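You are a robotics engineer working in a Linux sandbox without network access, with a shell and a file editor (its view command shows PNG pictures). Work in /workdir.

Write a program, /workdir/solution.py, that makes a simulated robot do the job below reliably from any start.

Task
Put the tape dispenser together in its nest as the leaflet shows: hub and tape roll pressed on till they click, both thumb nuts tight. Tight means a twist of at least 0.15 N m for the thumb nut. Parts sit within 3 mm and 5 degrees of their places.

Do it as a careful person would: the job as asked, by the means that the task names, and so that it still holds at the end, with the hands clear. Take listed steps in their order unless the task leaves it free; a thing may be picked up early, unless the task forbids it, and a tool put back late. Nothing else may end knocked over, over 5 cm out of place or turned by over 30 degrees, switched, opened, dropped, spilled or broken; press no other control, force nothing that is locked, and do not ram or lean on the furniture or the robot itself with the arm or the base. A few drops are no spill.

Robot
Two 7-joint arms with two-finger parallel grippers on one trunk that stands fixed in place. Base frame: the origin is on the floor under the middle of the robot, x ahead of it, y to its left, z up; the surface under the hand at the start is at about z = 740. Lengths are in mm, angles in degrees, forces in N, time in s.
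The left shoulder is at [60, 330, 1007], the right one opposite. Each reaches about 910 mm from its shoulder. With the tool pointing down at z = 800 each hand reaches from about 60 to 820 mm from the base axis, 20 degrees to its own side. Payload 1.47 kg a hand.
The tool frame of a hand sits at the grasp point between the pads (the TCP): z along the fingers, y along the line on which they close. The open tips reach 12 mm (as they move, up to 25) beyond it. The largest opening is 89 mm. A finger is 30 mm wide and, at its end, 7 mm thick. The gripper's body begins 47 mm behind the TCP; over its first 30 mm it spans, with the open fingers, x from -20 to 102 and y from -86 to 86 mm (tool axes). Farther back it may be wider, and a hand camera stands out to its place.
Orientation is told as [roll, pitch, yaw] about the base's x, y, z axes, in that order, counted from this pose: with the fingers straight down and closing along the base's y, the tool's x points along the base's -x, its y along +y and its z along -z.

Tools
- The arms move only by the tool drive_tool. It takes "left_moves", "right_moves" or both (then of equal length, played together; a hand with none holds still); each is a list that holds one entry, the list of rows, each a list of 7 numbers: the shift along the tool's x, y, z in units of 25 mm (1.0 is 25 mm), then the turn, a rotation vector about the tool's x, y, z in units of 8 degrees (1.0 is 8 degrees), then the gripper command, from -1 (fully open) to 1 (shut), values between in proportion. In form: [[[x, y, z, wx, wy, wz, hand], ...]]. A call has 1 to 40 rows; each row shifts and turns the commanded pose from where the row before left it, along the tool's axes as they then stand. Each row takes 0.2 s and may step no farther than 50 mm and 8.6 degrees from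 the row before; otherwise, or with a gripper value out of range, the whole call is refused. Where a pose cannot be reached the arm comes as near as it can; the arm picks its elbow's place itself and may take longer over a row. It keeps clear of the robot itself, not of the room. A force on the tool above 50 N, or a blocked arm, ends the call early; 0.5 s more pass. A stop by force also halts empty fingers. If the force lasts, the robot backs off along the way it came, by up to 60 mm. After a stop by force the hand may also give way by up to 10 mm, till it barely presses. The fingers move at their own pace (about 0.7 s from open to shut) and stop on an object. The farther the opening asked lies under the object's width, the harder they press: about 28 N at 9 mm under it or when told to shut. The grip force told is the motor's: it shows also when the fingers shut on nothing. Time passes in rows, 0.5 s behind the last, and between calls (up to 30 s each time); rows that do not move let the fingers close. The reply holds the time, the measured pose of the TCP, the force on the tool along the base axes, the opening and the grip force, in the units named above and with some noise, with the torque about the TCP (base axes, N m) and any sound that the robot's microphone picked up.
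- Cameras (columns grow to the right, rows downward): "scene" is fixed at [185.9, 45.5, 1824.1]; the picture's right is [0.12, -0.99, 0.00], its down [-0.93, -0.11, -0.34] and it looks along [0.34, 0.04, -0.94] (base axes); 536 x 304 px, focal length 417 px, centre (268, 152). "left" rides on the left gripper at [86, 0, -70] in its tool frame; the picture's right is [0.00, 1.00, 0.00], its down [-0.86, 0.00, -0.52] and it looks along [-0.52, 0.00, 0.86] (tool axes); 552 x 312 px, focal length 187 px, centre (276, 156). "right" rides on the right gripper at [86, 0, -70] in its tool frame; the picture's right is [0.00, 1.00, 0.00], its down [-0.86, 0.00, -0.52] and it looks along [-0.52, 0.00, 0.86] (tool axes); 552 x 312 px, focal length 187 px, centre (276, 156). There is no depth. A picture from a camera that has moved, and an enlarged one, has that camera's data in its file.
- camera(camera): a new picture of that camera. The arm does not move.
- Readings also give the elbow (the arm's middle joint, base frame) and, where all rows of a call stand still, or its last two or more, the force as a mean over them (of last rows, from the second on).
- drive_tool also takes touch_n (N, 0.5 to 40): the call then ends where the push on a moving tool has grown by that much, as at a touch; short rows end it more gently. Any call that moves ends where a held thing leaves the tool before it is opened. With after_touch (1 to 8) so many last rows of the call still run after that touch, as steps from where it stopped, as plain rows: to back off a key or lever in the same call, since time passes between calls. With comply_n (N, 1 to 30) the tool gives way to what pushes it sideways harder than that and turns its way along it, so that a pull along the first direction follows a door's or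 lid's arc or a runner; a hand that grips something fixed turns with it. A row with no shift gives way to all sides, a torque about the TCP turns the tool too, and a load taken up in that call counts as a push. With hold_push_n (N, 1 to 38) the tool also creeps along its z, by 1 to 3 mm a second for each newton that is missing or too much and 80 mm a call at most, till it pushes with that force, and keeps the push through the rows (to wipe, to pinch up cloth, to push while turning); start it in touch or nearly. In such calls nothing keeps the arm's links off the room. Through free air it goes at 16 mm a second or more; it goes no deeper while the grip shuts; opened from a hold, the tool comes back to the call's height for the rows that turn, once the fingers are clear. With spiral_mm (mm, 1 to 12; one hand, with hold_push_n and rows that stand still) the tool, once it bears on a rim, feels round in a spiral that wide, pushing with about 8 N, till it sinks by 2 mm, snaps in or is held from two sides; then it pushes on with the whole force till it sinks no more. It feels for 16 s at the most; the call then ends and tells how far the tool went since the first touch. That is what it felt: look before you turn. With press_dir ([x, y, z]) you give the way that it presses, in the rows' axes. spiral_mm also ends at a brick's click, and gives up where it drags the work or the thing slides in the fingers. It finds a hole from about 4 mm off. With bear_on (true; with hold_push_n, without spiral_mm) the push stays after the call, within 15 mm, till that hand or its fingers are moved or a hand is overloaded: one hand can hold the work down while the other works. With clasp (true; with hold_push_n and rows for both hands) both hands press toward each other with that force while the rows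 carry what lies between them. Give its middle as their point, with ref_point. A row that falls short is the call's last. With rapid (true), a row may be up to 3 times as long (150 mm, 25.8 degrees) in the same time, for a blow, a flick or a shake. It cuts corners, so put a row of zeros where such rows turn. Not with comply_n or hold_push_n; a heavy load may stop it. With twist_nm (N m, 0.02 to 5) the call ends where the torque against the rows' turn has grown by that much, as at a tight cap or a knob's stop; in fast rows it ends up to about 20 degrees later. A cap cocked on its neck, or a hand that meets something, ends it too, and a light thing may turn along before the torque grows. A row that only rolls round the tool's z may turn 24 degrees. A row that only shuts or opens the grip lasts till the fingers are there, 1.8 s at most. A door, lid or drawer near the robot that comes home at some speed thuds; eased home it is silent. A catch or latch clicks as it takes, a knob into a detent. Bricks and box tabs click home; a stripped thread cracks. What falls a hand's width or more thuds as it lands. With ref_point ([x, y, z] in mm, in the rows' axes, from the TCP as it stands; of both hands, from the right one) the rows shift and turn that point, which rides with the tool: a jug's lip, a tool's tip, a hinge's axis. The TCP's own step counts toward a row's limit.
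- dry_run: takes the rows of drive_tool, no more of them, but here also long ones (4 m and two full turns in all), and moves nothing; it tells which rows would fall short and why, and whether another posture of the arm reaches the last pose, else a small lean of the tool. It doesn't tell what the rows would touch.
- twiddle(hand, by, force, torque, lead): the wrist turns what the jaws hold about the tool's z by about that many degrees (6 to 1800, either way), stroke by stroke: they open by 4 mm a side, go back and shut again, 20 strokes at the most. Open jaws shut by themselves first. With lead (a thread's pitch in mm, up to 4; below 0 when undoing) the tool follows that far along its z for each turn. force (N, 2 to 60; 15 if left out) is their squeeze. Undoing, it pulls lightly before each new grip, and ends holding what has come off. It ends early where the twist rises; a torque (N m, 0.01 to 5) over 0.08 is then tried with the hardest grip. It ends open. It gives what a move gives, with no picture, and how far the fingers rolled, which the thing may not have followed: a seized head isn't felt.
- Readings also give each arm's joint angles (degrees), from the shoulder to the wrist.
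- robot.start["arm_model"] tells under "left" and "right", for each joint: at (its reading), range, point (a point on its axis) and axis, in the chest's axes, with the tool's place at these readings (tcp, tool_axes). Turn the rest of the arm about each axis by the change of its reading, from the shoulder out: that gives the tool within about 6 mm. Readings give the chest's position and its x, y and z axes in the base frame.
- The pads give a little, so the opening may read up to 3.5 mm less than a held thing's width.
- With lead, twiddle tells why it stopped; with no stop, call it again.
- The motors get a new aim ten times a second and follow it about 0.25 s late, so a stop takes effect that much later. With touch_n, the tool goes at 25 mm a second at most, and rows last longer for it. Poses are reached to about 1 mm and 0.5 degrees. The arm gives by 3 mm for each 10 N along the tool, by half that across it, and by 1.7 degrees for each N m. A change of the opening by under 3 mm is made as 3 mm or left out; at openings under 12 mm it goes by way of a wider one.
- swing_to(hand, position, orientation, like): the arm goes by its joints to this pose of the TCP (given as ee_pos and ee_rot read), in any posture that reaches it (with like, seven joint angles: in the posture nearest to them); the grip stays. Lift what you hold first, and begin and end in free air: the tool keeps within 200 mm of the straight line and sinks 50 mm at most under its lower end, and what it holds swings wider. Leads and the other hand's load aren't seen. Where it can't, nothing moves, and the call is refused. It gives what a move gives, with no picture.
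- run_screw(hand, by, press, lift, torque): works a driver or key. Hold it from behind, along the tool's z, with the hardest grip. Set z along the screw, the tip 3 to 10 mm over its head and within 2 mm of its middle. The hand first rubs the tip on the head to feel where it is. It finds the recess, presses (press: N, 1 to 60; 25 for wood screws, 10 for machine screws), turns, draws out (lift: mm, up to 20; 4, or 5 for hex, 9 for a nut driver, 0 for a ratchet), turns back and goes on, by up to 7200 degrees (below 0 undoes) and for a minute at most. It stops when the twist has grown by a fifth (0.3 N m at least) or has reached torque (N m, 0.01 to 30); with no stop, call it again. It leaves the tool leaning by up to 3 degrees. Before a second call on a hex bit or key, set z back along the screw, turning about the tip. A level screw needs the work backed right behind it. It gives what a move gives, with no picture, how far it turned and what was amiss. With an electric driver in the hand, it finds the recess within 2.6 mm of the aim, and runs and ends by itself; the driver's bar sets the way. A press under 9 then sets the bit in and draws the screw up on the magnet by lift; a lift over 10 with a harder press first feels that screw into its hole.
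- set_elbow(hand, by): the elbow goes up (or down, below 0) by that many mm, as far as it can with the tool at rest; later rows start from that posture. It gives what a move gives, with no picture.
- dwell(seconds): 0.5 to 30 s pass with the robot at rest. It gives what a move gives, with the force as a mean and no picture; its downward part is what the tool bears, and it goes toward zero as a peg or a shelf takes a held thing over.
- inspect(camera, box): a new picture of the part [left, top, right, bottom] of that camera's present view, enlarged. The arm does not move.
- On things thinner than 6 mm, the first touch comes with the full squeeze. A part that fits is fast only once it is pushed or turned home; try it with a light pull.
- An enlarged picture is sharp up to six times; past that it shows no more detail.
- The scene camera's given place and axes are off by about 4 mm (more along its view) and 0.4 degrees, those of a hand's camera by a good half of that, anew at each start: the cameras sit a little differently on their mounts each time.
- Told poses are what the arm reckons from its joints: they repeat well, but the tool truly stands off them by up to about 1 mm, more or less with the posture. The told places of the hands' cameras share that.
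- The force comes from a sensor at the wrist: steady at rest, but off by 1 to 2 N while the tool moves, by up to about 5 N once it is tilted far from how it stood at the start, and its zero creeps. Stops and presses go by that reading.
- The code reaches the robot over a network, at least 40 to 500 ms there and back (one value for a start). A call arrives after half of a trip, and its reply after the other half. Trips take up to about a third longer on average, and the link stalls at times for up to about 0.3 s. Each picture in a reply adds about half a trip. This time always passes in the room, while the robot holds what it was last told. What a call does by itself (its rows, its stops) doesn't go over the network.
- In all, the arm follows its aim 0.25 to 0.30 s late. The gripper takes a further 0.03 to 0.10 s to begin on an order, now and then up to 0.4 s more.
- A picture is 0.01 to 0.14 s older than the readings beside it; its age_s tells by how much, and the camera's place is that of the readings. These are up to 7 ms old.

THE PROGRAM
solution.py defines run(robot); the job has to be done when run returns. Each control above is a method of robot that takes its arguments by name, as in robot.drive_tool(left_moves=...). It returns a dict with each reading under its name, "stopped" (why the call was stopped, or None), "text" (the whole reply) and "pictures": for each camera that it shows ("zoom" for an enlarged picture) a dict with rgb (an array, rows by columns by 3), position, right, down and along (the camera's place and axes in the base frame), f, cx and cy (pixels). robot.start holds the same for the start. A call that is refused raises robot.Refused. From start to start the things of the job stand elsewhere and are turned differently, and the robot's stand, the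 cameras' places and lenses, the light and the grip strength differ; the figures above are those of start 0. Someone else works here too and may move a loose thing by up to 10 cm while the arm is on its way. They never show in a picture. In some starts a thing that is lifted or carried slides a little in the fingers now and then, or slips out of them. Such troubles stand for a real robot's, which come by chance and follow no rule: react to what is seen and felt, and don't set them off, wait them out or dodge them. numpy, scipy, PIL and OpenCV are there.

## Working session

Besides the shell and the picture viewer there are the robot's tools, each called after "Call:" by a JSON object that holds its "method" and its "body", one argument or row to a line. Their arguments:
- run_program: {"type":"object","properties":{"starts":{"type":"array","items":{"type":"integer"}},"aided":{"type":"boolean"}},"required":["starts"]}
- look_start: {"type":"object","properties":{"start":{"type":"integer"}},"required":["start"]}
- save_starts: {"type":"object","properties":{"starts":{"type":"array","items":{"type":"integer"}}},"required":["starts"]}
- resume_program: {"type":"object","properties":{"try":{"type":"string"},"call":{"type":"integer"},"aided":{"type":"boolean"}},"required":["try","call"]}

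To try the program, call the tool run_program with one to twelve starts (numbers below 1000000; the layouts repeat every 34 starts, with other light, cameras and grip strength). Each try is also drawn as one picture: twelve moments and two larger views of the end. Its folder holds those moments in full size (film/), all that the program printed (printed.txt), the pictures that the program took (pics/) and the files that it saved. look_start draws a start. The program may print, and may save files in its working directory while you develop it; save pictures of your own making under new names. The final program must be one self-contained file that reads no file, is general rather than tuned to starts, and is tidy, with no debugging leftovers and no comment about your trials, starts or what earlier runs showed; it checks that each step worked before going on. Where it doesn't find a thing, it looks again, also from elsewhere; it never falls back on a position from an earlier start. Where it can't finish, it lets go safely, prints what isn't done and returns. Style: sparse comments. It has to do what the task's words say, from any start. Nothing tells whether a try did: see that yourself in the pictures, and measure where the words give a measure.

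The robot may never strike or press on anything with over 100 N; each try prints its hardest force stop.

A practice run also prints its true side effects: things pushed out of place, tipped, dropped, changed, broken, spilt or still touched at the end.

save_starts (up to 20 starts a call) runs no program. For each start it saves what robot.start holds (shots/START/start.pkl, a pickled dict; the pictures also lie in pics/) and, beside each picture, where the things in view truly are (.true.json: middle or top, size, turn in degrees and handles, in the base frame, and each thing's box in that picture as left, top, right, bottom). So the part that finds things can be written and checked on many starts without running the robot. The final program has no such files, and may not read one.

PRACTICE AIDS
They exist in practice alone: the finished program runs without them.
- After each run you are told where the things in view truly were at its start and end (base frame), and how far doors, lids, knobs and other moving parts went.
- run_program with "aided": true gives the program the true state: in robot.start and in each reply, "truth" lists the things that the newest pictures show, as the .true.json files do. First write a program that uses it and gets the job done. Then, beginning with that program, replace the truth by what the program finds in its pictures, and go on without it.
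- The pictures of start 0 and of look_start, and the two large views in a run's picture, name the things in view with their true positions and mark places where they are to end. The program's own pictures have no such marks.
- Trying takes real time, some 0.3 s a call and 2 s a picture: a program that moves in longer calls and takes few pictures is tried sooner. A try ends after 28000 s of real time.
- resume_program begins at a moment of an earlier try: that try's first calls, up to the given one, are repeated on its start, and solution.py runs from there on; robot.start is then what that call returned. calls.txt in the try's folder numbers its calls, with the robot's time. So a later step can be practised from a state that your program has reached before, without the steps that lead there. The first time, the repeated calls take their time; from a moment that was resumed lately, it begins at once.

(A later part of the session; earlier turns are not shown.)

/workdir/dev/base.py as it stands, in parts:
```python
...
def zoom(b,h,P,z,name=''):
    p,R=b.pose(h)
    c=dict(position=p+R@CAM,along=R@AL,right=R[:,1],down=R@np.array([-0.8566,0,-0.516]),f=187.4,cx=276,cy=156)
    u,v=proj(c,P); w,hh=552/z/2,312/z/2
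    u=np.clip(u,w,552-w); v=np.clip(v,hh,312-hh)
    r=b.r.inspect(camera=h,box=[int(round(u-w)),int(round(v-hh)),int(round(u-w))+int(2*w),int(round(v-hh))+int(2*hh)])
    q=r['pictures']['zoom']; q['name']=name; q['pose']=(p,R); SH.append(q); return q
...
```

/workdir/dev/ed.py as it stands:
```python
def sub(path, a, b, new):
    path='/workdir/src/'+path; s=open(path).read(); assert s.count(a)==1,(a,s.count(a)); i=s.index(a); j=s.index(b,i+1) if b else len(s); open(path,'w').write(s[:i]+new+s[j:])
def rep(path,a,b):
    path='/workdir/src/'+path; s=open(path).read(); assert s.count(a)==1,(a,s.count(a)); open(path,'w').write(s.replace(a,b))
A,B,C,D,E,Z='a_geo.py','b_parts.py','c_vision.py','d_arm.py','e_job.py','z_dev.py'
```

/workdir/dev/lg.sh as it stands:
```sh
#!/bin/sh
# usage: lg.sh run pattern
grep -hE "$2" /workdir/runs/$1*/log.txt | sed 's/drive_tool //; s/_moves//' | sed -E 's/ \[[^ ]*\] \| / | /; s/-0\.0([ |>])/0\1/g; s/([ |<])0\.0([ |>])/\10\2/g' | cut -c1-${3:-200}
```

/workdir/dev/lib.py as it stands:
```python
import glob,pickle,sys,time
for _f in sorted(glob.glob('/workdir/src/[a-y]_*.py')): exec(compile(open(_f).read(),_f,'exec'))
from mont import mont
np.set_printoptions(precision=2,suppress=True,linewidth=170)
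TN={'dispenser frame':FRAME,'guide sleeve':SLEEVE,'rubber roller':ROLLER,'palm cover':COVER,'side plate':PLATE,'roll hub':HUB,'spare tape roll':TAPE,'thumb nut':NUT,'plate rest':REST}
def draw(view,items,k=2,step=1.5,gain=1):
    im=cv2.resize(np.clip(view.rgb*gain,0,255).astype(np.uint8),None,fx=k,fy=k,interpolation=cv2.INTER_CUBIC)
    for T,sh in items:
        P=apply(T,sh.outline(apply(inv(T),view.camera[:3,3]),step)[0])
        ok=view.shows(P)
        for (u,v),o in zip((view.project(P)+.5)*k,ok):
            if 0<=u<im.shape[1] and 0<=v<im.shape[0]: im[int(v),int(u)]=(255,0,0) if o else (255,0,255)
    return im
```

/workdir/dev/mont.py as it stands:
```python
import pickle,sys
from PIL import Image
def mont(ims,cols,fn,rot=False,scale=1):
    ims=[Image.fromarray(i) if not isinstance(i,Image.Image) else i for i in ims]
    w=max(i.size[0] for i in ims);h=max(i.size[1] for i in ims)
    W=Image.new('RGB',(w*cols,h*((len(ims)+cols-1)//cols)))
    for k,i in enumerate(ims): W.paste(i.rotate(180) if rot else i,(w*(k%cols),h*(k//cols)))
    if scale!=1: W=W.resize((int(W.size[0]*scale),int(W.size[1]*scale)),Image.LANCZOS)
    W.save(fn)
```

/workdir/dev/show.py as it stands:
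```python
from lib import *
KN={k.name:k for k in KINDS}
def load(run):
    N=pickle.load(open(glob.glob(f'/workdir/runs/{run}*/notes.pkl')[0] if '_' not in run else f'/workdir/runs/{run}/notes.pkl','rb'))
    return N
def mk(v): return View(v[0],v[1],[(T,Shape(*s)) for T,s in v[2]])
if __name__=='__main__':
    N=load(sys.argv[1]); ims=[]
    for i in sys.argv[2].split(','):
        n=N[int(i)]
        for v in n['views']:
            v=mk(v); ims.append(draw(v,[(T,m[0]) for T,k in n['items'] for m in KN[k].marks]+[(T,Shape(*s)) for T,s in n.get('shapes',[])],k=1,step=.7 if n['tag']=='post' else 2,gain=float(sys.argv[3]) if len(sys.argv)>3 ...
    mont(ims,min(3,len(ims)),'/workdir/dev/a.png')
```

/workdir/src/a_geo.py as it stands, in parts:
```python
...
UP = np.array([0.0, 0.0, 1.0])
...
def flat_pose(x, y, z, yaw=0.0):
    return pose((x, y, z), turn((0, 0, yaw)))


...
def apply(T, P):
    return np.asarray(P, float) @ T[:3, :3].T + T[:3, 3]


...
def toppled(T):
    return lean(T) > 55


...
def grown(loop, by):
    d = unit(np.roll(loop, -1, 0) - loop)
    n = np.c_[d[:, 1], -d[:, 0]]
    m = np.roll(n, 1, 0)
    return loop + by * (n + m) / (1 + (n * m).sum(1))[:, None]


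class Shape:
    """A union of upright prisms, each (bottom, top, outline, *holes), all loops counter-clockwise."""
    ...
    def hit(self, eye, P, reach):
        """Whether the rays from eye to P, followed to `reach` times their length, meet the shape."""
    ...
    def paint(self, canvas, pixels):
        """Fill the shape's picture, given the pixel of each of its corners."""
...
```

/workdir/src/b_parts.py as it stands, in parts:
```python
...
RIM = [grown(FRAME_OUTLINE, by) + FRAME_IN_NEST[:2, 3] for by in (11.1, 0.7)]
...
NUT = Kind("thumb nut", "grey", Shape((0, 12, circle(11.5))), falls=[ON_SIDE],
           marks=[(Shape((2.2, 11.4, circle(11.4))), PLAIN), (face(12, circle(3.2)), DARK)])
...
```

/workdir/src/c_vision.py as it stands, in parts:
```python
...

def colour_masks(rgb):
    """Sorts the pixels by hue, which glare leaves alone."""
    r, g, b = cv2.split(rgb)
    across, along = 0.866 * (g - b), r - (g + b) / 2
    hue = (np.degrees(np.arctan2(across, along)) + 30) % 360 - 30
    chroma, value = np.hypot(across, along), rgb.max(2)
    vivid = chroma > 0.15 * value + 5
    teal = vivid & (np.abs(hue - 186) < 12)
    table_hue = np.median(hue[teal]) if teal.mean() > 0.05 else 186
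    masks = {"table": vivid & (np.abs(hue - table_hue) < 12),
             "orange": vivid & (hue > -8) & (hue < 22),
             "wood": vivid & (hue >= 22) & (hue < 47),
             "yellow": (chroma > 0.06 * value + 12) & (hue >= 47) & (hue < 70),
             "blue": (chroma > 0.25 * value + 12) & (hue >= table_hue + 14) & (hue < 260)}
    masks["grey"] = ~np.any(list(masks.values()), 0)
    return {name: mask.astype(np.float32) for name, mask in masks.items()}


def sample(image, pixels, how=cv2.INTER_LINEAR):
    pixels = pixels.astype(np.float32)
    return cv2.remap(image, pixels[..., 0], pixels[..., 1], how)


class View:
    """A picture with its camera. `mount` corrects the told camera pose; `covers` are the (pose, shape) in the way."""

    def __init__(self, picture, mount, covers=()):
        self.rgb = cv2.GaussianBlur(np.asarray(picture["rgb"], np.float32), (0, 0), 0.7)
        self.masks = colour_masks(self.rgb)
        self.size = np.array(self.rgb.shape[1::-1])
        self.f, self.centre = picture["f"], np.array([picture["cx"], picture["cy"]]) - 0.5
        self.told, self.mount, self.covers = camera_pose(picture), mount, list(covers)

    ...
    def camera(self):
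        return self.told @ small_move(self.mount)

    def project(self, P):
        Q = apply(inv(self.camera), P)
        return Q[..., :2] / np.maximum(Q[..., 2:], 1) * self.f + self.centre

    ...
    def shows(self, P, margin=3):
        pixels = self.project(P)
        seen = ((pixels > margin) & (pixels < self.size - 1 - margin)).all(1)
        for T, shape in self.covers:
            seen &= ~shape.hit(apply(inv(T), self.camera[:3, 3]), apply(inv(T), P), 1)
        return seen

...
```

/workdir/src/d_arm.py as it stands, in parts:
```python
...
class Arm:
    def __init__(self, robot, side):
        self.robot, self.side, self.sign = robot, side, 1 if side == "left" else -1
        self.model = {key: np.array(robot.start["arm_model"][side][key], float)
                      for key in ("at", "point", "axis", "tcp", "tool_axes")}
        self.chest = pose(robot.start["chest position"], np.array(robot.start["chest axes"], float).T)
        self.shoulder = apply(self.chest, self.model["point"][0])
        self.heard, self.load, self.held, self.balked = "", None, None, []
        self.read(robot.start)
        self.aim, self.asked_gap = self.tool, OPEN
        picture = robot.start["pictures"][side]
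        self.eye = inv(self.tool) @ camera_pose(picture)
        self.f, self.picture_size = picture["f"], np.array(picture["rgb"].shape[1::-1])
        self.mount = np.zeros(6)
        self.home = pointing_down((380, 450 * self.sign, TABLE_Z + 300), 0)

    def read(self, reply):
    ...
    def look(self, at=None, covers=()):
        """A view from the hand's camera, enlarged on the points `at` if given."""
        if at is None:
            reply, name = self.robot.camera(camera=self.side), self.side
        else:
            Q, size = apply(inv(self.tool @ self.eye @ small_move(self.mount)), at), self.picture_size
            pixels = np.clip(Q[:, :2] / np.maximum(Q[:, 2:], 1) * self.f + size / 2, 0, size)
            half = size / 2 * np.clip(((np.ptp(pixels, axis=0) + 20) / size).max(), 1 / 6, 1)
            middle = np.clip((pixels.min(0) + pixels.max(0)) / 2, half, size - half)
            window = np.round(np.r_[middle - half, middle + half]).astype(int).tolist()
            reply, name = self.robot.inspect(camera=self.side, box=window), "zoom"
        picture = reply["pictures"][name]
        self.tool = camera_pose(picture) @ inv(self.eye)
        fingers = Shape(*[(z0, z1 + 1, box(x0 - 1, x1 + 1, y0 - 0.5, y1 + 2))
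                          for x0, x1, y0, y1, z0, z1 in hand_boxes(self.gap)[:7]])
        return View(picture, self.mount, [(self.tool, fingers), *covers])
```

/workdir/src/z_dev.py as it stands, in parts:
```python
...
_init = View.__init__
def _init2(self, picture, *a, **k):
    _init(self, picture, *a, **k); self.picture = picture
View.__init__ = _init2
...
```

View /workdir/dev/a.png

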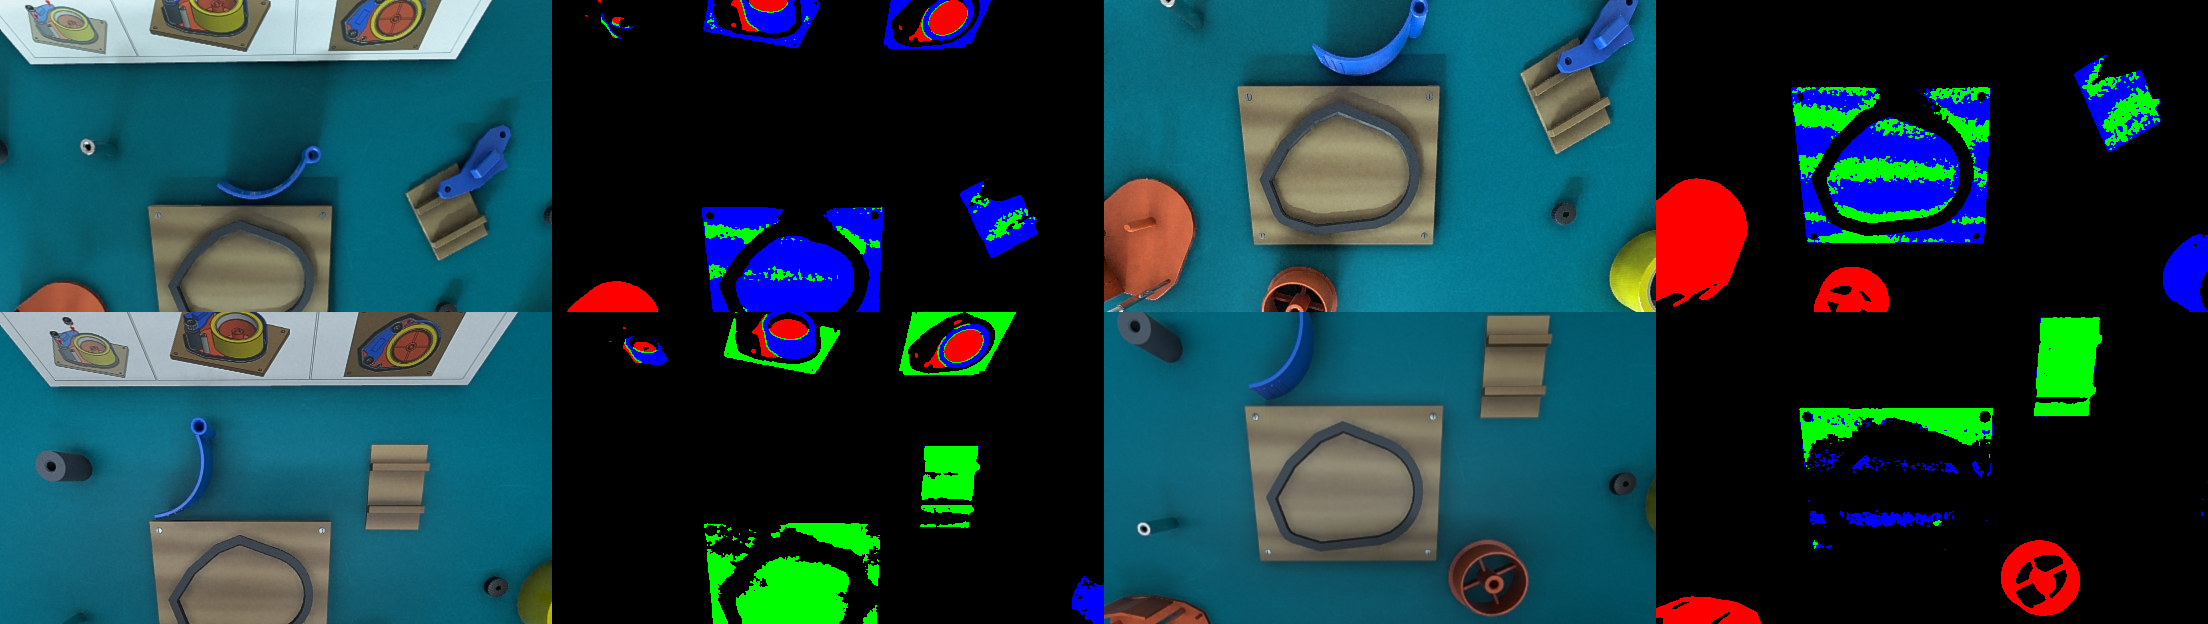

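```bash
cd /workdir/dev && cat > t22.py <<'EOF'
from lib import *
import json,os
from PIL import Image
def pic(f):
    p=json.load(open(f[:-4]+'.json')); p['rgb']=np.array(Image.open(f).convert('RGB')); return p
def surveys():
    R={}
    for d in sorted(glob.glob('/workdir/runs/0[1-9]*_start*')):
        if int(d[14:17])>=19 and len(glob.glob(d+'/pics/*zoom.png'))>=18 and os.path.exists(d+'/pics/008_zoom.png'): R[int(d.split('start')[1])]=d
    return R
if __name__=='__main__':
    rows=[]
    for s,d in sorted(surveys().items()):
        P=[pic(f) for f in sorted(glob.glob(d+'/pics/0??_zoom.png'))[:9]]
        for side,iw,ib in (('l',3,3),('r',6,8)):
            v=View(P[iw],np.zeros(6)); rgb=v.rgb.reshape(-1,3); m=rgb.min(1)
            white=np.median(rgb[m>np.percentile(m,98.5)],0)
            v=View(P[ib],np.zeros(6)); rgb=v.rgb.reshape(-1,3); table=np.median(rgb[v.masks['table'].ravel()>0],0)
            q=rgb/white; w=(q[:,0]>q[:,2]*1.2)&(q[:,0]<q[:,1]*1.4)&(q[:,2]>q[:,1]*.55)&(rgb[:,1]>60)
            wood=np.median(rgb[w],0)
            rows.append((s,side,white,wood,table))
    pickle.dump(rows,open('casts.pkl','wb'))
    A=np.array([[*np.log(c[[0,2]]/c[1]),c[1]] for r in rows for c in r[2:]]).reshape(-1,9)
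    print(len(A)); print(A.mean(0)); print(A.std(0)); print(A.min(0)); print(A.max(0)); print(np.corrcoef(A.T))
    print((A[:,3:5]-A[:,:2]).mean(0),(A[:,3:5]-A[:,:2]).std(0))
    for r in rows:
        if r[0] in (107,112): print(r)
    mont([np.array(Image.open(f'/workdir/runs/029_start{s}/pics/000_{c}.png').convert('RGB')) for s in (107,112) for c in ('left','right')],2,'a.png')
EOF
python t22.py
```

```text
154
[ -0.03  -0.03 208.98   0.13  -0.26 131.38  -2.31   0.11 111.15]
[ 0.04  0.05 27.92  0.04  0.06 24.93  0.84  0.03 19.23]
[ -0.14  -0.32 112.81   0.01  -0.61  65.39  -4.86   0.03  77.1 ]
[  0.14   0.07 254.99   0.26  -0.13 215.65  -1.58   0.21 177.04]
[[ 1.   -0.76 -0.31  0.61 -0.42  0.    0.33 -0.49  0.17]
 [-0.76  1.    0.44 -0.37  0.75  0.3  -0.11  0.55  0.08]
 [-0.31  0.44  1.   -0.22  0.29  0.6  -0.09  0.04  0.62]
 [ 0.61 -0.37 -0.22  1.   -0.24 -0.17  0.12 -0.61 -0.16]
 [-0.42  0.75  0.29 -0.24  1.    0.48  0.29  0.53  0.32]
 [ 0.    0.3   0.6  -0.17  0.48  1.    0.28  0.03  0.89]
 [ 0.33 -0.11 -0.09  0.12  0.29  0.28  1.   -0.14  0.35]
 [-0.49  0.55  0.04 -0.61  0.53  0.03 -0.14  1.   -0.01]
 [ 0.17  0.08  0.62 -0.16  0.32  0.89  0.35 -0.01  1.  ]]
[ 0.17 -0.23] [0.04 0.04]
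(107, 'l', array([209.54, 234.  , 238.89], dtype=float32), array([113.97, 108.59,  85.34], dtype=float32), array([  5.8 ,  92.59, 108.64], dtype=float32))
(107, 'r', array([234.97, 254.43, 254.47], dtype=float32), array([134.43, 125.5 ,  97.32], dtype=float32), array([  7.34, 110.46, 130.37], dtype=float32))
(112, 'l', array([176.98, 191.31, 199.9 ], dtype=float32), array([121.8 , 110.4 ,  93.52], dtype=float32), array([ 14.4 , 100.58, 120.91], dtype=float32))
(112, 'r', array([172.79, 192.53, 200.67], dtype=float32), array([122.22, 114.78,  96.95], dtype=float32), array([  9.16,  89.72, 108.39], dtype=float32))
```

View /workdir/dev/a.png

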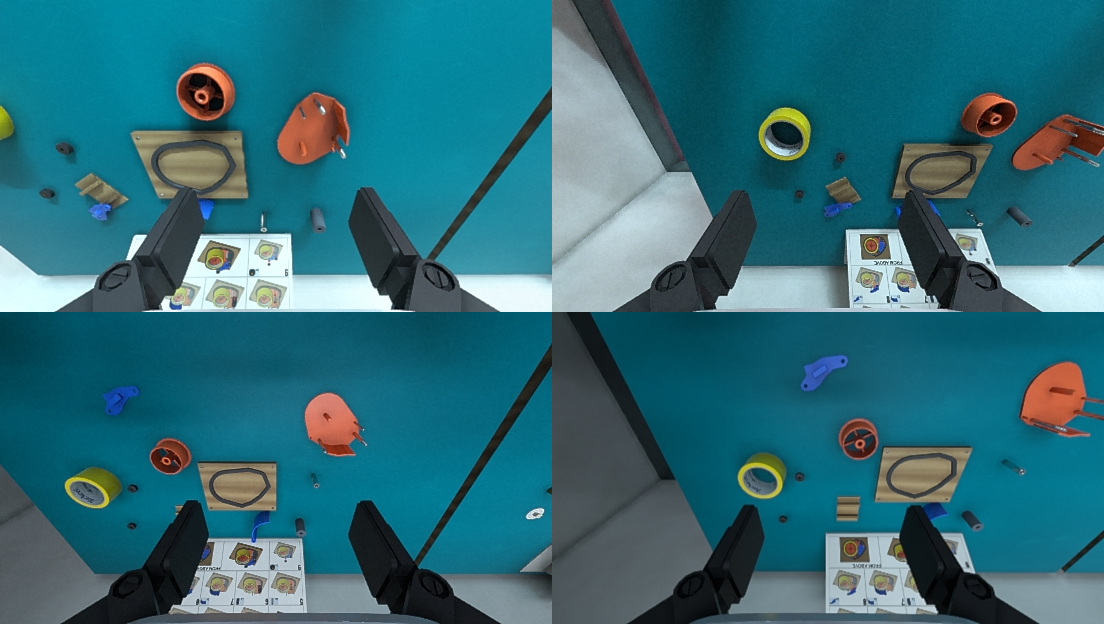

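```bash
cd /workdir/dev && cat > t23.py <<'EOF'
from t22 import *
import re
def chr_(c): return np.log(np.maximum(c[...,[0,2]],1)/c[...,1:2])
def hue_sat(c):
    r,g,b=np.moveaxis(c,-1,0); a,l=.866*(g-b),r-(g+b)/2
    return (np.degrees(np.arctan2(a,l))+30)%360-30,(np.hypot(a,l)-5)/c.max(-1)
def neutral(rgb):
    rgb=cv2.GaussianBlur(np.float32(rgb),(0,0),.7).reshape(-1,3)
    k=(rgb.min(1)>.72*rgb.max(1))&(rgb.max(1)<245)&(rgb.min(1)>90)
    return np.median(rgb[k]/rgb[k].mean(1,keepdims=True),0)
def finger(rgb):
    rgb=cv2.GaussianBlur(np.float32(rgb),(0,0),1.5); return np.r_[rgb[225:260,150:175].reshape(-1,3),rgb[225:260,377:402].reshape(-1,3)].mean(0)
def woodref(rgb):
    rgb=cv2.GaussianBlur(np.float32(rgb),(0,0),.7).reshape(-1,3); c=chr_(rgb)
    k=(c[:,0]-c[:,1]>.2)&(c[:,0]<.4)&(c[:,0]>0)&(c[:,1]>-.65)&(rgb[:,1]>50)
    return np.median(rgb[k]/rgb[k].mean(1,keepdims=True),0)
if __name__=='__main__':
  rows=[]
  W=np.array([(x,y,12) for x in range(-92,93,4) for y in range(-72,73,4)],float); W=W[~Shape((0,20,grown(RIM[0],8),grown(RIM[1],-8))).hit(1e4*UP,W,1)]
  for s,d in sorted(surveys().items()):
    if s in (107,112): nest=flat_pose(595,40*(s==112)-0*10,740,-90); nest[1,3]=40
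    else:
        N=pickle.load(open(d+'/notes.pkl','rb')); nest=N[0]['items'][0][0]
    F=sorted(glob.glob(d+'/pics/0??_zoom.png'))
    for side,idx in (('right',range(8,14) if s not in(107,112) else [8,17]),('left',range(14,19) if s not in(107,112) else [3,12])):
        st=pic(d+f'/pics/000_{side}.png')['rgb']; px=[]
        for i in idx:
            v=View(pic(F[i]),np.zeros(6)); P=apply(nest,W); P=P[v.shows(P)]; c=sample(v.rgb,v.project(P)[None])[0]; c=c[c[:,0]>.6*np.percentile(c[:,0],80)]; px.append(c)
        rows.append((s,side,neutral(st),finger(st),woodref(st),px,st))
  pickle.dump(rows,open('casts.pkl','wb'))
  for name,f in (('none',lambda r:np.ones(3)),('neutral',lambda r:r[2]),('finger',lambda r:r[3]),('wood',lambda r:r[4])):
    G=np.array([f(r)/f(r).mean() for r in rows]); print(name,G.mean(0),chr_(G).std(0)); G=G/G.mean(0)
    H=np.array([[*np.percentile(hue_sat(c/g)[0],(3,50,97)),*np.percentile(hue_sat(c/g)[1],(3,50,97))] for r,g in zip(rows,G) for c in r[5]])
    print(np.percentile(H,(0,1,50,99,100),axis=0).T,H.std(0))
EOF
python t23.py
```

```text
none [1. 1. 1.] [0. 0.]
[[ 25.14  26.64  33.99  43.23  45.37]
 [ 27.71  30.18  37.4   48.96  52.08]
 [ 29.94  33.01  40.45  58.   224.88]
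 [  0.05   0.1    0.22   0.31   0.33]
 [  0.12   0.15   0.26   0.35   0.38]
 [  0.17   0.19   0.3    0.38   0.48]] [ 3.24  3.68 14.41  0.05  0.04  0.04]
neutral [0.97 1.03 1.  ] [0.01 0.02]
[[ 30.3   30.83  33.7   37.44  38.28]
 [ 33.45  34.22  37.35  41.87  44.66]
 [ 36.26  37.14  40.53  49.71 224.73]
 [  0.1    0.12   0.22   0.28   0.3 ]
 [  0.18   0.21   0.26   0.32   0.32]
 [  0.2    0.25   0.3    0.35   0.47]] [ 1.55  1.7  14.    0.03  0.02  0.02]
finger [0.8  1.08 1.12] [0.04 0.05]
[[  4.17   7.38  37.07  75.63  81.02]
 [  4.75   8.49  41.05  88.73  96.07]
 [  5.32   9.49  44.29 132.15 231.16]
 [  0.02   0.05   0.21   0.61   0.74]
 [  0.06   0.09   0.26   0.63   0.75]
 [  0.1    0.12   0.29   0.64   0.76]] [16.6  19.28 28.11  0.11  0.1   0.1 ]
wood [1.2  1.03 0.77] [0.04 0.02]
[[ 30.67  31.53  33.53  55.58  58.57]
 [ 32.96  35.23  37.09  58.3   61.76]
 [ 35.02  38.69  40.16  62.64 224.41]
 [  0.08   0.1    0.21   0.41   0.43]
 [  0.18   0.21   0.26   0.43   0.47]
 [  0.24   0.25   0.3    0.46   0.49]] [ 2.87  2.79 13.98  0.04  0.03  0.03]
```

```bash
cd /workdir/dev && cat > t24.py <<'EOF'
from t23 import *
from show import KN,mk
import collections
rows=pickle.load(open('casts.pkl','rb')); G={(r[0],r[1]):r[2] for r in rows}
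PX=collections.defaultdict(list)
for r in rows:
    for c in r[5]: PX['wood'].append((r[0],c,r[2]))
for s,d in sorted(surveys().items()):
    if s in (107,112): continue
    N=pickle.load(open(d+'/notes.pkl','rb')); ml=N[0]['views'][0][1]
    for n in N:
        if n['tag']=='sight' and not toppled(n['items'][0][0]):
            T,k=n['items'][0]; k=KN[k]; v=mk(n['views'][1]); g=G[s,'left' if np.allclose(v.mount,ml) else 'right']
            m=np.zeros(v.size[::-1],np.float32); k.patch.paint(m,v.project(apply(T,k.patch.corners)))
            for C,sh in v.covers:
                q=np.zeros_like(m); sh.paint(q,v.project(apply(C,sh.corners))); m*=1-q
            e=cv2.erode(m,np.ones((7,7)))>0
            if e.sum()>50: PX[k.name].append((s,v.rgb[e][::7],g))
            if k is NUT: PX['table'].append((s,v.rgb[cv2.medianBlur(np.uint8(v.masks['table']),15)>0][::50],g))
    for i,q in enumerate(N[0]['views']):
        v=mk(q); g=G[s,'left' if i<4 else 'right']; PX['table far'].append((s,v.rgb[cv2.medianBlur(np.uint8(v.masks['table']),15)>0][::50],g))
        if i==8:
            P=apply(N[0]['items'][0][0],np.c_[(RIM[0]+RIM[1])/2,np.full(len(RIM[0]),17)]); PX['rim'].append((s,sample(v.rgb,v.project(P)[None])[0],g))
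pickle.dump(PX,open('px.pkl','wb'))
for k,L in PX.items():
  for wb in (0,1):
    H=np.array([[*np.percentile(hue_sat(c/g**wb)[0],(10,90)),*np.percentile(hue_sat(c/g**wb)[1],(10,90))] for s,c,g in L if len(c)])
    print('%-14s'%k,wb,len(H),'hue lo',np.percentile(H[:,0],(0,3,50)).round(),'hi',np.percentile(H[:,1],(50,97,100)).round(),'sat lo',np.percentile(H[:,2],(0,3,50)),'hi',np.percentile(H[:,3],(50,97,100)))
EOF
python t24.py
```

```text
wood           0 833 hue lo [26. 29. 35.] hi [ 40.  49. 201.] sat lo [0.08 0.15 0.24] hi [0.29 0.36 0.4 ]
wood           1 833 hue lo [23. 26. 28.] hi [ 33.  36. 206.] sat lo [0.17 0.21 0.25] hi [0.31 0.35 0.36]
frame          0 91 hue lo [ 4.  8. 10.] hi [13. 17. 21.] sat lo [0.1  0.29 0.46] hi [0.62 0.68 0.68]
frame          1 91 hue lo [4. 5. 9.] hi [12. 15. 16.] sat lo [0.22 0.3  0.48] hi [0.64 0.68 0.69]
hub            0 85 hue lo [3. 4. 6.] hi [ 13.  99. 190.] sat lo [0.34 0.41 0.49] hi [0.74 0.81 0.83]
hub            1 85 hue lo [2. 4. 5.] hi [ 12.  98. 190.] sat lo [0.39 0.42 0.5 ] hi [0.74 0.82 0.83]
tape roll      0 96 hue lo [16. 28. 56.] hi [ 57. 182. 185.] sat lo [0.02 0.06 0.57] hi [0.93 0.96 0.97]
tape roll      1 96 hue lo [ 6. 11. 52.] hi [ 54. 187. 238.] sat lo [0.04 0.08 0.57] hi [0.92 0.93 0.93]
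guide sleeve   0 90 hue lo [-17.  10.  99.] hi [189. 227. 234.] sat lo [-2.66 -1.86 -0.56] hi [0.06 0.36 0.51]
guide sleeve   1 90 hue lo [-29. -24.  40.] hi [249. 317. 326.] sat lo [-2.74 -1.89 -0.59] hi [0.03 0.34 0.51]
rubber roller  0 88 hue lo [166. 170. 188.] hi [207. 219. 233.] sat lo [-0.07 -0.04  0.06] hi [0.18 0.44 0.85]
rubber roller  1 88 hue lo [182. 186. 195.] hi [223. 230. 234.] sat lo [-0.07 -0.05  0.03] hi [0.15 0.41 0.83]
palm cover     0 92 hue lo [186. 205. 210.] hi [221. 225. 228.] sat lo [0.38 0.48 0.62] hi [0.81 0.83 0.84]
palm cover     1 92 hue lo [188. 207. 210.] hi [222. 226. 229.] sat lo [0.37 0.47 0.62] hi [0.81 0.83 0.84]
side plate     0 111 hue lo [ 36. 215. 219.] hi [222. 225. 226.] sat lo [0.24 0.42 0.59] hi [0.7  0.76 0.79]
side plate     1 111 hue lo [ 31. 217. 220.] hi [224. 227. 228.] sat lo [0.24 0.4  0.58] hi [0.69 0.76 0.79]
thumb nut      0 176 hue lo [ -8.  36. 175.] hi [204. 231. 300.] sat lo [-0.23 -0.14 -0.03] hi [0.31 0.51 0.88]
thumb nut      1 176 hue lo [ 43. 134. 184.] hi [233. 267. 305.] sat lo [-0.22 -0.13 -0.05] hi [0.29 0.48 0.88]
table          0 176 hue lo [182. 183. 185.] hi [187. 191. 195.] sat lo [0.53 0.56 0.66] hi [0.81 0.88 0.91]
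table          1 176 hue lo [184. 186. 187.] hi [189. 190. 191.] sat lo [0.51 0.54 0.65] hi [0.8  0.87 0.9 ]
table far      0 675 hue lo [181. 182. 185.] hi [187. 190. 192.] sat lo [0.6  0.63 0.67] hi [0.88 0.91 0.93]
table far      1 675 hue lo [184. 185. 187.] hi [188. 190. 190.] sat lo [0.58 0.62 0.66] hi [0.87 0.9  0.91]
rim            0 75 hue lo [  1.  50. 201.] hi [209. 244. 327.] sat lo [-0.08 -0.05  0.02] hi [0.05 0.14 0.17]
rim            1 75 hue lo [192. 209. 225.] hi [235. 283. 297.] sat lo [-0.04 -0.03  0.01] hi [0.03 0.06 0.07]
```

Call:
{"method": "save_starts", "body": {
  "starts": [5000,5001,5002,5003,5004,5005,5006,5007,5008,5009,5010,5011,5012,5013,5014,5015,5016,5017,5018,5019]
}}

```text
shots/5000: start.pkl, pics/000_scene.true.json, pics/000_right.true.json, pics/000_left.true.json
shots/5001: start.pkl, pics/000_scene.true.json, pics/000_right.true.json, pics/000_left.true.json
shots/5002: start.pkl, pics/000_scene.true.json, pics/000_right.true.json, pics/000_left.true.json
shots/5003: start.pkl, pics/000_scene.true.json, pics/000_right.true.json, pics/000_left.true.json
shots/5004: start.pkl, pics/000_scene.true.json, pics/000_right.true.json, pics/000_left.true.json
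shots/5005: start.pkl, pics/000_scene.true.json, pics/000_right.true.json, pics/000_left.true.json
shots/5006: start.pkl, pics/000_scene.true.json, pics/000_right.true.json, pics/000_left.true.json
shots/5007: start.pkl, pics/000_scene.true.json, pics/000_right.true.json, pics/000_left.true.json
shots/5008: start.pkl, pics/000_scene.true.json, pics/000_right.true.json, pics/000_left.true.json
shots/5009: start.pkl, pics/000_scene.true.json, pics/000_right.true.json, pics/000_left.true.json
shots/5010: start.pkl, pics/000_scene.true.json, pics/000_right.true.json, pics/000_left.true.json
shots/5011: start.pkl, pics/000_scene.true.json, pics/000_right.true.json, pics/000_left.true.json
shots/5012: start.pkl, pics/000_scene.true.json, pics/000_right.true.json, pics/000_left.true.json
shots/5013: start.pkl, pics/000_scene.true.json, pics/000_right.true.json, pics/000_left.true.json
shots/5014: start.pkl, pics/000_scene.true.json, pics/000_right.true.json, pics/000_left.true.json
shots/5015: start.pkl, pics/000_scene.true.json, pics/000_right.true.json, pics/000_left.true.json
shots/5016: start.pkl, pics/000_scene.true.json, pics/000_right.true.json, pics/000_left.true.json
shots/5017: start.pkl, pics/000_scene.true.json, pics/000_right.true.json, pics/000_left.true.json
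shots/5018: start.pkl, pics/000_scene.true.json, pics/000_right.true.json, pics/000_left.true.json
shots/5019: start.pkl, pics/000_scene.true.json, pics/000_right.true.json, pics/000_left.true.json
```

```bash
cd /workdir/dev && ls ../shots | wc -l && cat > t25.py <<'EOF'
from t23 import *
def white(rgb):
    pixels = cv2.blur(np.float32(rgb), (3, 3)).reshape(-1, 3)
    low, high = pixels.min(1), pixels.max(1)
    pale = pixels[(low > 0.72 * high) & (low > LO) & (high < 245)]
    return np.median(pale / pale.mean(1, keepdims=True), 0),len(pale)
D={**{int(d.split('/')[-1]):d for d in glob.glob('/workdir/shots/*')},**surveys()}
for LO in (90,60):
  A=[]
  for s,d in sorted(D.items()):
    for side in ('left','right'):
        rgb=pic(d+f'/pics/000_{side}.png')['rgb']; w,n=white(rgb)
        c=cv2.blur(np.float32(rgb),(3,3))/w; h,sat=hue_sat(c); k=cv2.erode(np.uint8((h>18)&(h<70)&(sat>.08)&(sat<.42)),np.ones((3,3)))>0
        A.append((s,n,*w,np.median(h[k]),np.median(sat[k]),np.median(h[(h>170)&(h<205)&(sat>.4)])))
  A=np.array(A); print(len(A)); print(np.percentile(A,(0,1,5,50,95,99,100),axis=0)); print(A[np.argsort(A[:,5])[[0,1,2,-3,-2,-1]]])
EOF
python t25.py
```

```text
54
262
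[[    0.    6561.       0.89     1.       0.94    28.91     0.22   185.58]
 [    1.   12009.43     0.9      1.       0.95    29.26     0.25   185.87]
 [    6.05 14575.15     0.93     1.01     0.96    30.05     0.28   186.19]
 [   68.   25488.       0.97     1.03     1.      31.86     0.3    187.12]
 [ 5012.95 43487.25     1.02     1.04     1.05    33.88     0.32   187.8 ]
 [ 5018.   53036.44     1.03     1.05     1.07    35.42     0.33   188.29]
 [ 5019.   66768.       1.05     1.05     1.08    37.63     0.33   190.78]]
[[ 5015.   21581.       0.91     1.05     1.04    28.91     0.31   186.84]
 [   28.   14684.       0.96     1.03     1.01    29.03     0.31   187.06]
 [   75.   14247.       0.98     1.02     1.      29.21     0.3    186.85]
 [  107.   11788.       0.96     1.05     1.      35.67     0.22   190.78]
 [   61.   28382.       0.98     1.01     1.01    36.2      0.24   187.11]
 [ 5015.   32966.       0.95     1.03     1.03    37.63     0.24   186.44]]
262
[[    0.   14822.       0.89     1.       0.93    29.06     0.24   185.35]
 [    1.   15445.82     0.9      1.       0.95    29.37     0.26   185.58]
 [    6.05 19728.8      0.92     1.01     0.96    29.99     0.28   186.11]
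 [   68.   33657.       0.97     1.03     1.      31.86     0.3    187.11]
 [ 5012.95 51800.65     1.02     1.04     1.05    34.08     0.32   187.87]
 [ 5018.   67130.82     1.03     1.05     1.07    35.29     0.33   188.41]
 [ 5019.   90660.       1.07     1.05     1.08    37.42     0.33   188.57]]
[[    1.   24984.       1.01     1.02     0.97    29.06     0.31   185.9 ]
 [   75.   15247.       0.98     1.02     1.      29.22     0.3    186.87]
 [   52.   44933.       0.96     1.03     1.01    29.24     0.31   186.67]
 [   30.   90660.       1.       1.02     0.98    35.69     0.25   187.7 ]
 [   61.   68862.       0.99     1.       1.01    37.21     0.24   187.07]
 [ 5015.   35172.       0.94     1.03     1.03    37.42     0.25   186.43]]/workdir/dev/t23.py:6: RuntimeWarning: divide by zero encountered in divide
  return (np.degrees(np.arctan2(a,l))+30)%360-30,(np.hypot(a,l)-5)/c.max(-1)
```

```bash
cd /workdir/dev && cat > /tmp/e.py <<'EOF'
from ed import *
sub(C,'def colour_masks','def sample','''def white_point(picture):
    """The camera's colour cast, from the pale things in its picture."""
    pixels = cv2.blur(np.asarray(picture["rgb"], np.float32), (3, 3)).reshape(-1, 3)
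    low, high = pixels.min(1), pixels.max(1)
    pale = pixels[(low > 0.72 * high) & (low > 60) & (high < 245)]
    return np.median(pale / pale.mean(1, keepdims=True), 0) if len(pale) > 500 else np.ones(3)


def colour_masks(rgb):
    """Sorts the pixels by hue, which glare leaves alone."""
    r, g, b = cv2.split(rgb)
    across, along = 0.866 * (g - b), r - (g + b) / 2
    hue = (np.degrees(np.arctan2(across, along)) + 30) % 360 - 30
    chroma, value = np.hypot(across, along), rgb.max(2)
    masks = {name: (hue >= first) & (hue < last) & (chroma > share * value + least)
             for name, (first, last, share, least) in COLOURS.items()}
    masks["grey"] = ~np.any(list(masks.values()), 0)
    return {name: mask.astype(np.float32) for name, mask in masks.items()}


''')
rep(C,'''def white_point''','''# Each colour's range of hue, and its least chroma as a share of the brightness plus a margin.
COLOURS = {"orange": (-10, 20, 0.13, 5), "wood": (20, 44, 0.12, 5), "yellow": (44, 68, 0.06, 12),
           "table": (175, 199, 0.15, 5), "blue": (201, 260, 0.25, 12)}


def white_point''')
sub(C,'''    """A picture with its camera.''','        self.masks =','''    """A picture with its camera. `white` corrects its colours and `mount` the told camera pose; `covers` are the
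    (pose, shape) in the way."""

    def __init__(self, picture, white, mount, covers):
        self.rgb = cv2.GaussianBlur(np.float32(picture["rgb"] / white), (0, 0), 0.7)
''')
rep(D,'        self.mount = np.zeros(6)\n','        self.white, self.mount = white_point(picture), np.zeros(6)\n')
rep(D,'View(picture, self.mount,','View(picture, self.white, self.mount,')
rep(Z,'''def _init2(self, picture, *a, **k):
    _init(self, picture, *a, **k); self.picture = picture''','''def _init2(self, picture, white, *a, **k):
    _init(self, picture, white, *a, **k); self.picture = {**picture, 'white': white}''')
EOF
PYTHONPATH=. python /tmp/e.py && python - <<'EOF'
s=open('show.py').read()
s=s.replace('''    return N
''','''    if N and 'white' not in N[0]['views'][0][0]:
        from PIL import Image
        W=[white_point({'rgb':np.array(Image.open(f'/workdir/runs/{run}/pics/000_{c}.png').convert('RGB'))}) for c in ('right','left')]
        for n in N:
            for v in n['views']: v[0]['white']=W[int(np.allclose(v[1],N[0]['views'][0][1]))]
    return N
''').replace("View(v[0],v[1],","View(v[0],v[0]['white'],v[1],")
open('show.py','w').write(s)
EOF
./lg.sh 029_start109 . 250 | grep -B7 -m2 'fell short'; grep -B2 -m1 'fell short' ../runs/029_start109/log.txt | cut -c1-500
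```

```text
640 left=12 -> t=906.5 [634.8,-10.1,908.2] [0.0,0.2,149.5] [-0.3,0.1,0.0] [-0.03,-0.04,0.0] 88.3 | 
641 inspect camera=left box=[84 0 458 211] -> t=None  | 
# nest <-1.6 1.0 0|0.0 0 -0.3> 0.94
# frame <0.7 0 0|0 0.0 0> [0.74] @53
642 inspect camera=left box=[211 51 357 133] -> t=None  | 
# cover <-0.1 -2.6 0|0 0.0 -3.1> [0.95] @54
643 left=8 -> t=908.2 [660.1,-56.2,882.7] [0.1,0.2,126.5] [-0.8,0.6,-0.6] [-0.08,-0.12,0.0] 49.6 | left hand out of reach, approached as far as the arm can: row 4 (row 4: the arm is stretched; short by 11.0 mm and 4.0 degrees)
# TROUBLE the left arm fell short 
--
645 left=6 -> t=911.1 [636.0,-9.0,906.9] [-0.3,0.1,149.5] [-0.6,-0.1,0.0] [0.01,-0.07,-0.01] 88.3 | 
646 inspect camera=left box=[84 0 459 211] -> t=None  | 
# nest <0.1 -0.2 0|0 0 -0.1> 0.95
# frame <0.7 -0.1 0|0 0 -0.1> [0.77] @55
647 inspect camera=left box=[214 51 359 134] -> t=None  | 
# cover <-0.2 -2.4 -0.1|0 0.0 -3.1> [0.95] @56
648 left=8 -> t=912.9 [660.2,-54.6,880.9] [-0.2,-0.2,126.4] [-0.6,0.0,-0.2] [-0.02,-0.09,-0.01] 50.5 | left hand out of reach, approached as far as the arm can: row 4 (row 4: the arm is stretched; short by 11.0 mm and 4.0 degrees)
# TROUBLE the left arm fell short 
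# cover <-0.1 -2.6 -0.0|0.0 0.0 -3.1> [0.95] @54
643 drive_tool left_moves=8 -> t=908.2 [660.1,-56.2,882.7] [0.1,0.2,126.5] [-0.8,0.6,-0.6] [-0.08,-0.12,0.0] 49.6 [31.2,68.5,7.1,23.9,-6.4,87.6,-19.4] | left hand out of reach, approached as far as the arm can: row 4 (row 4: the arm is stretched; short by 11.0 mm and 4.0 degrees)
# TROUBLE the left arm fell short 
```

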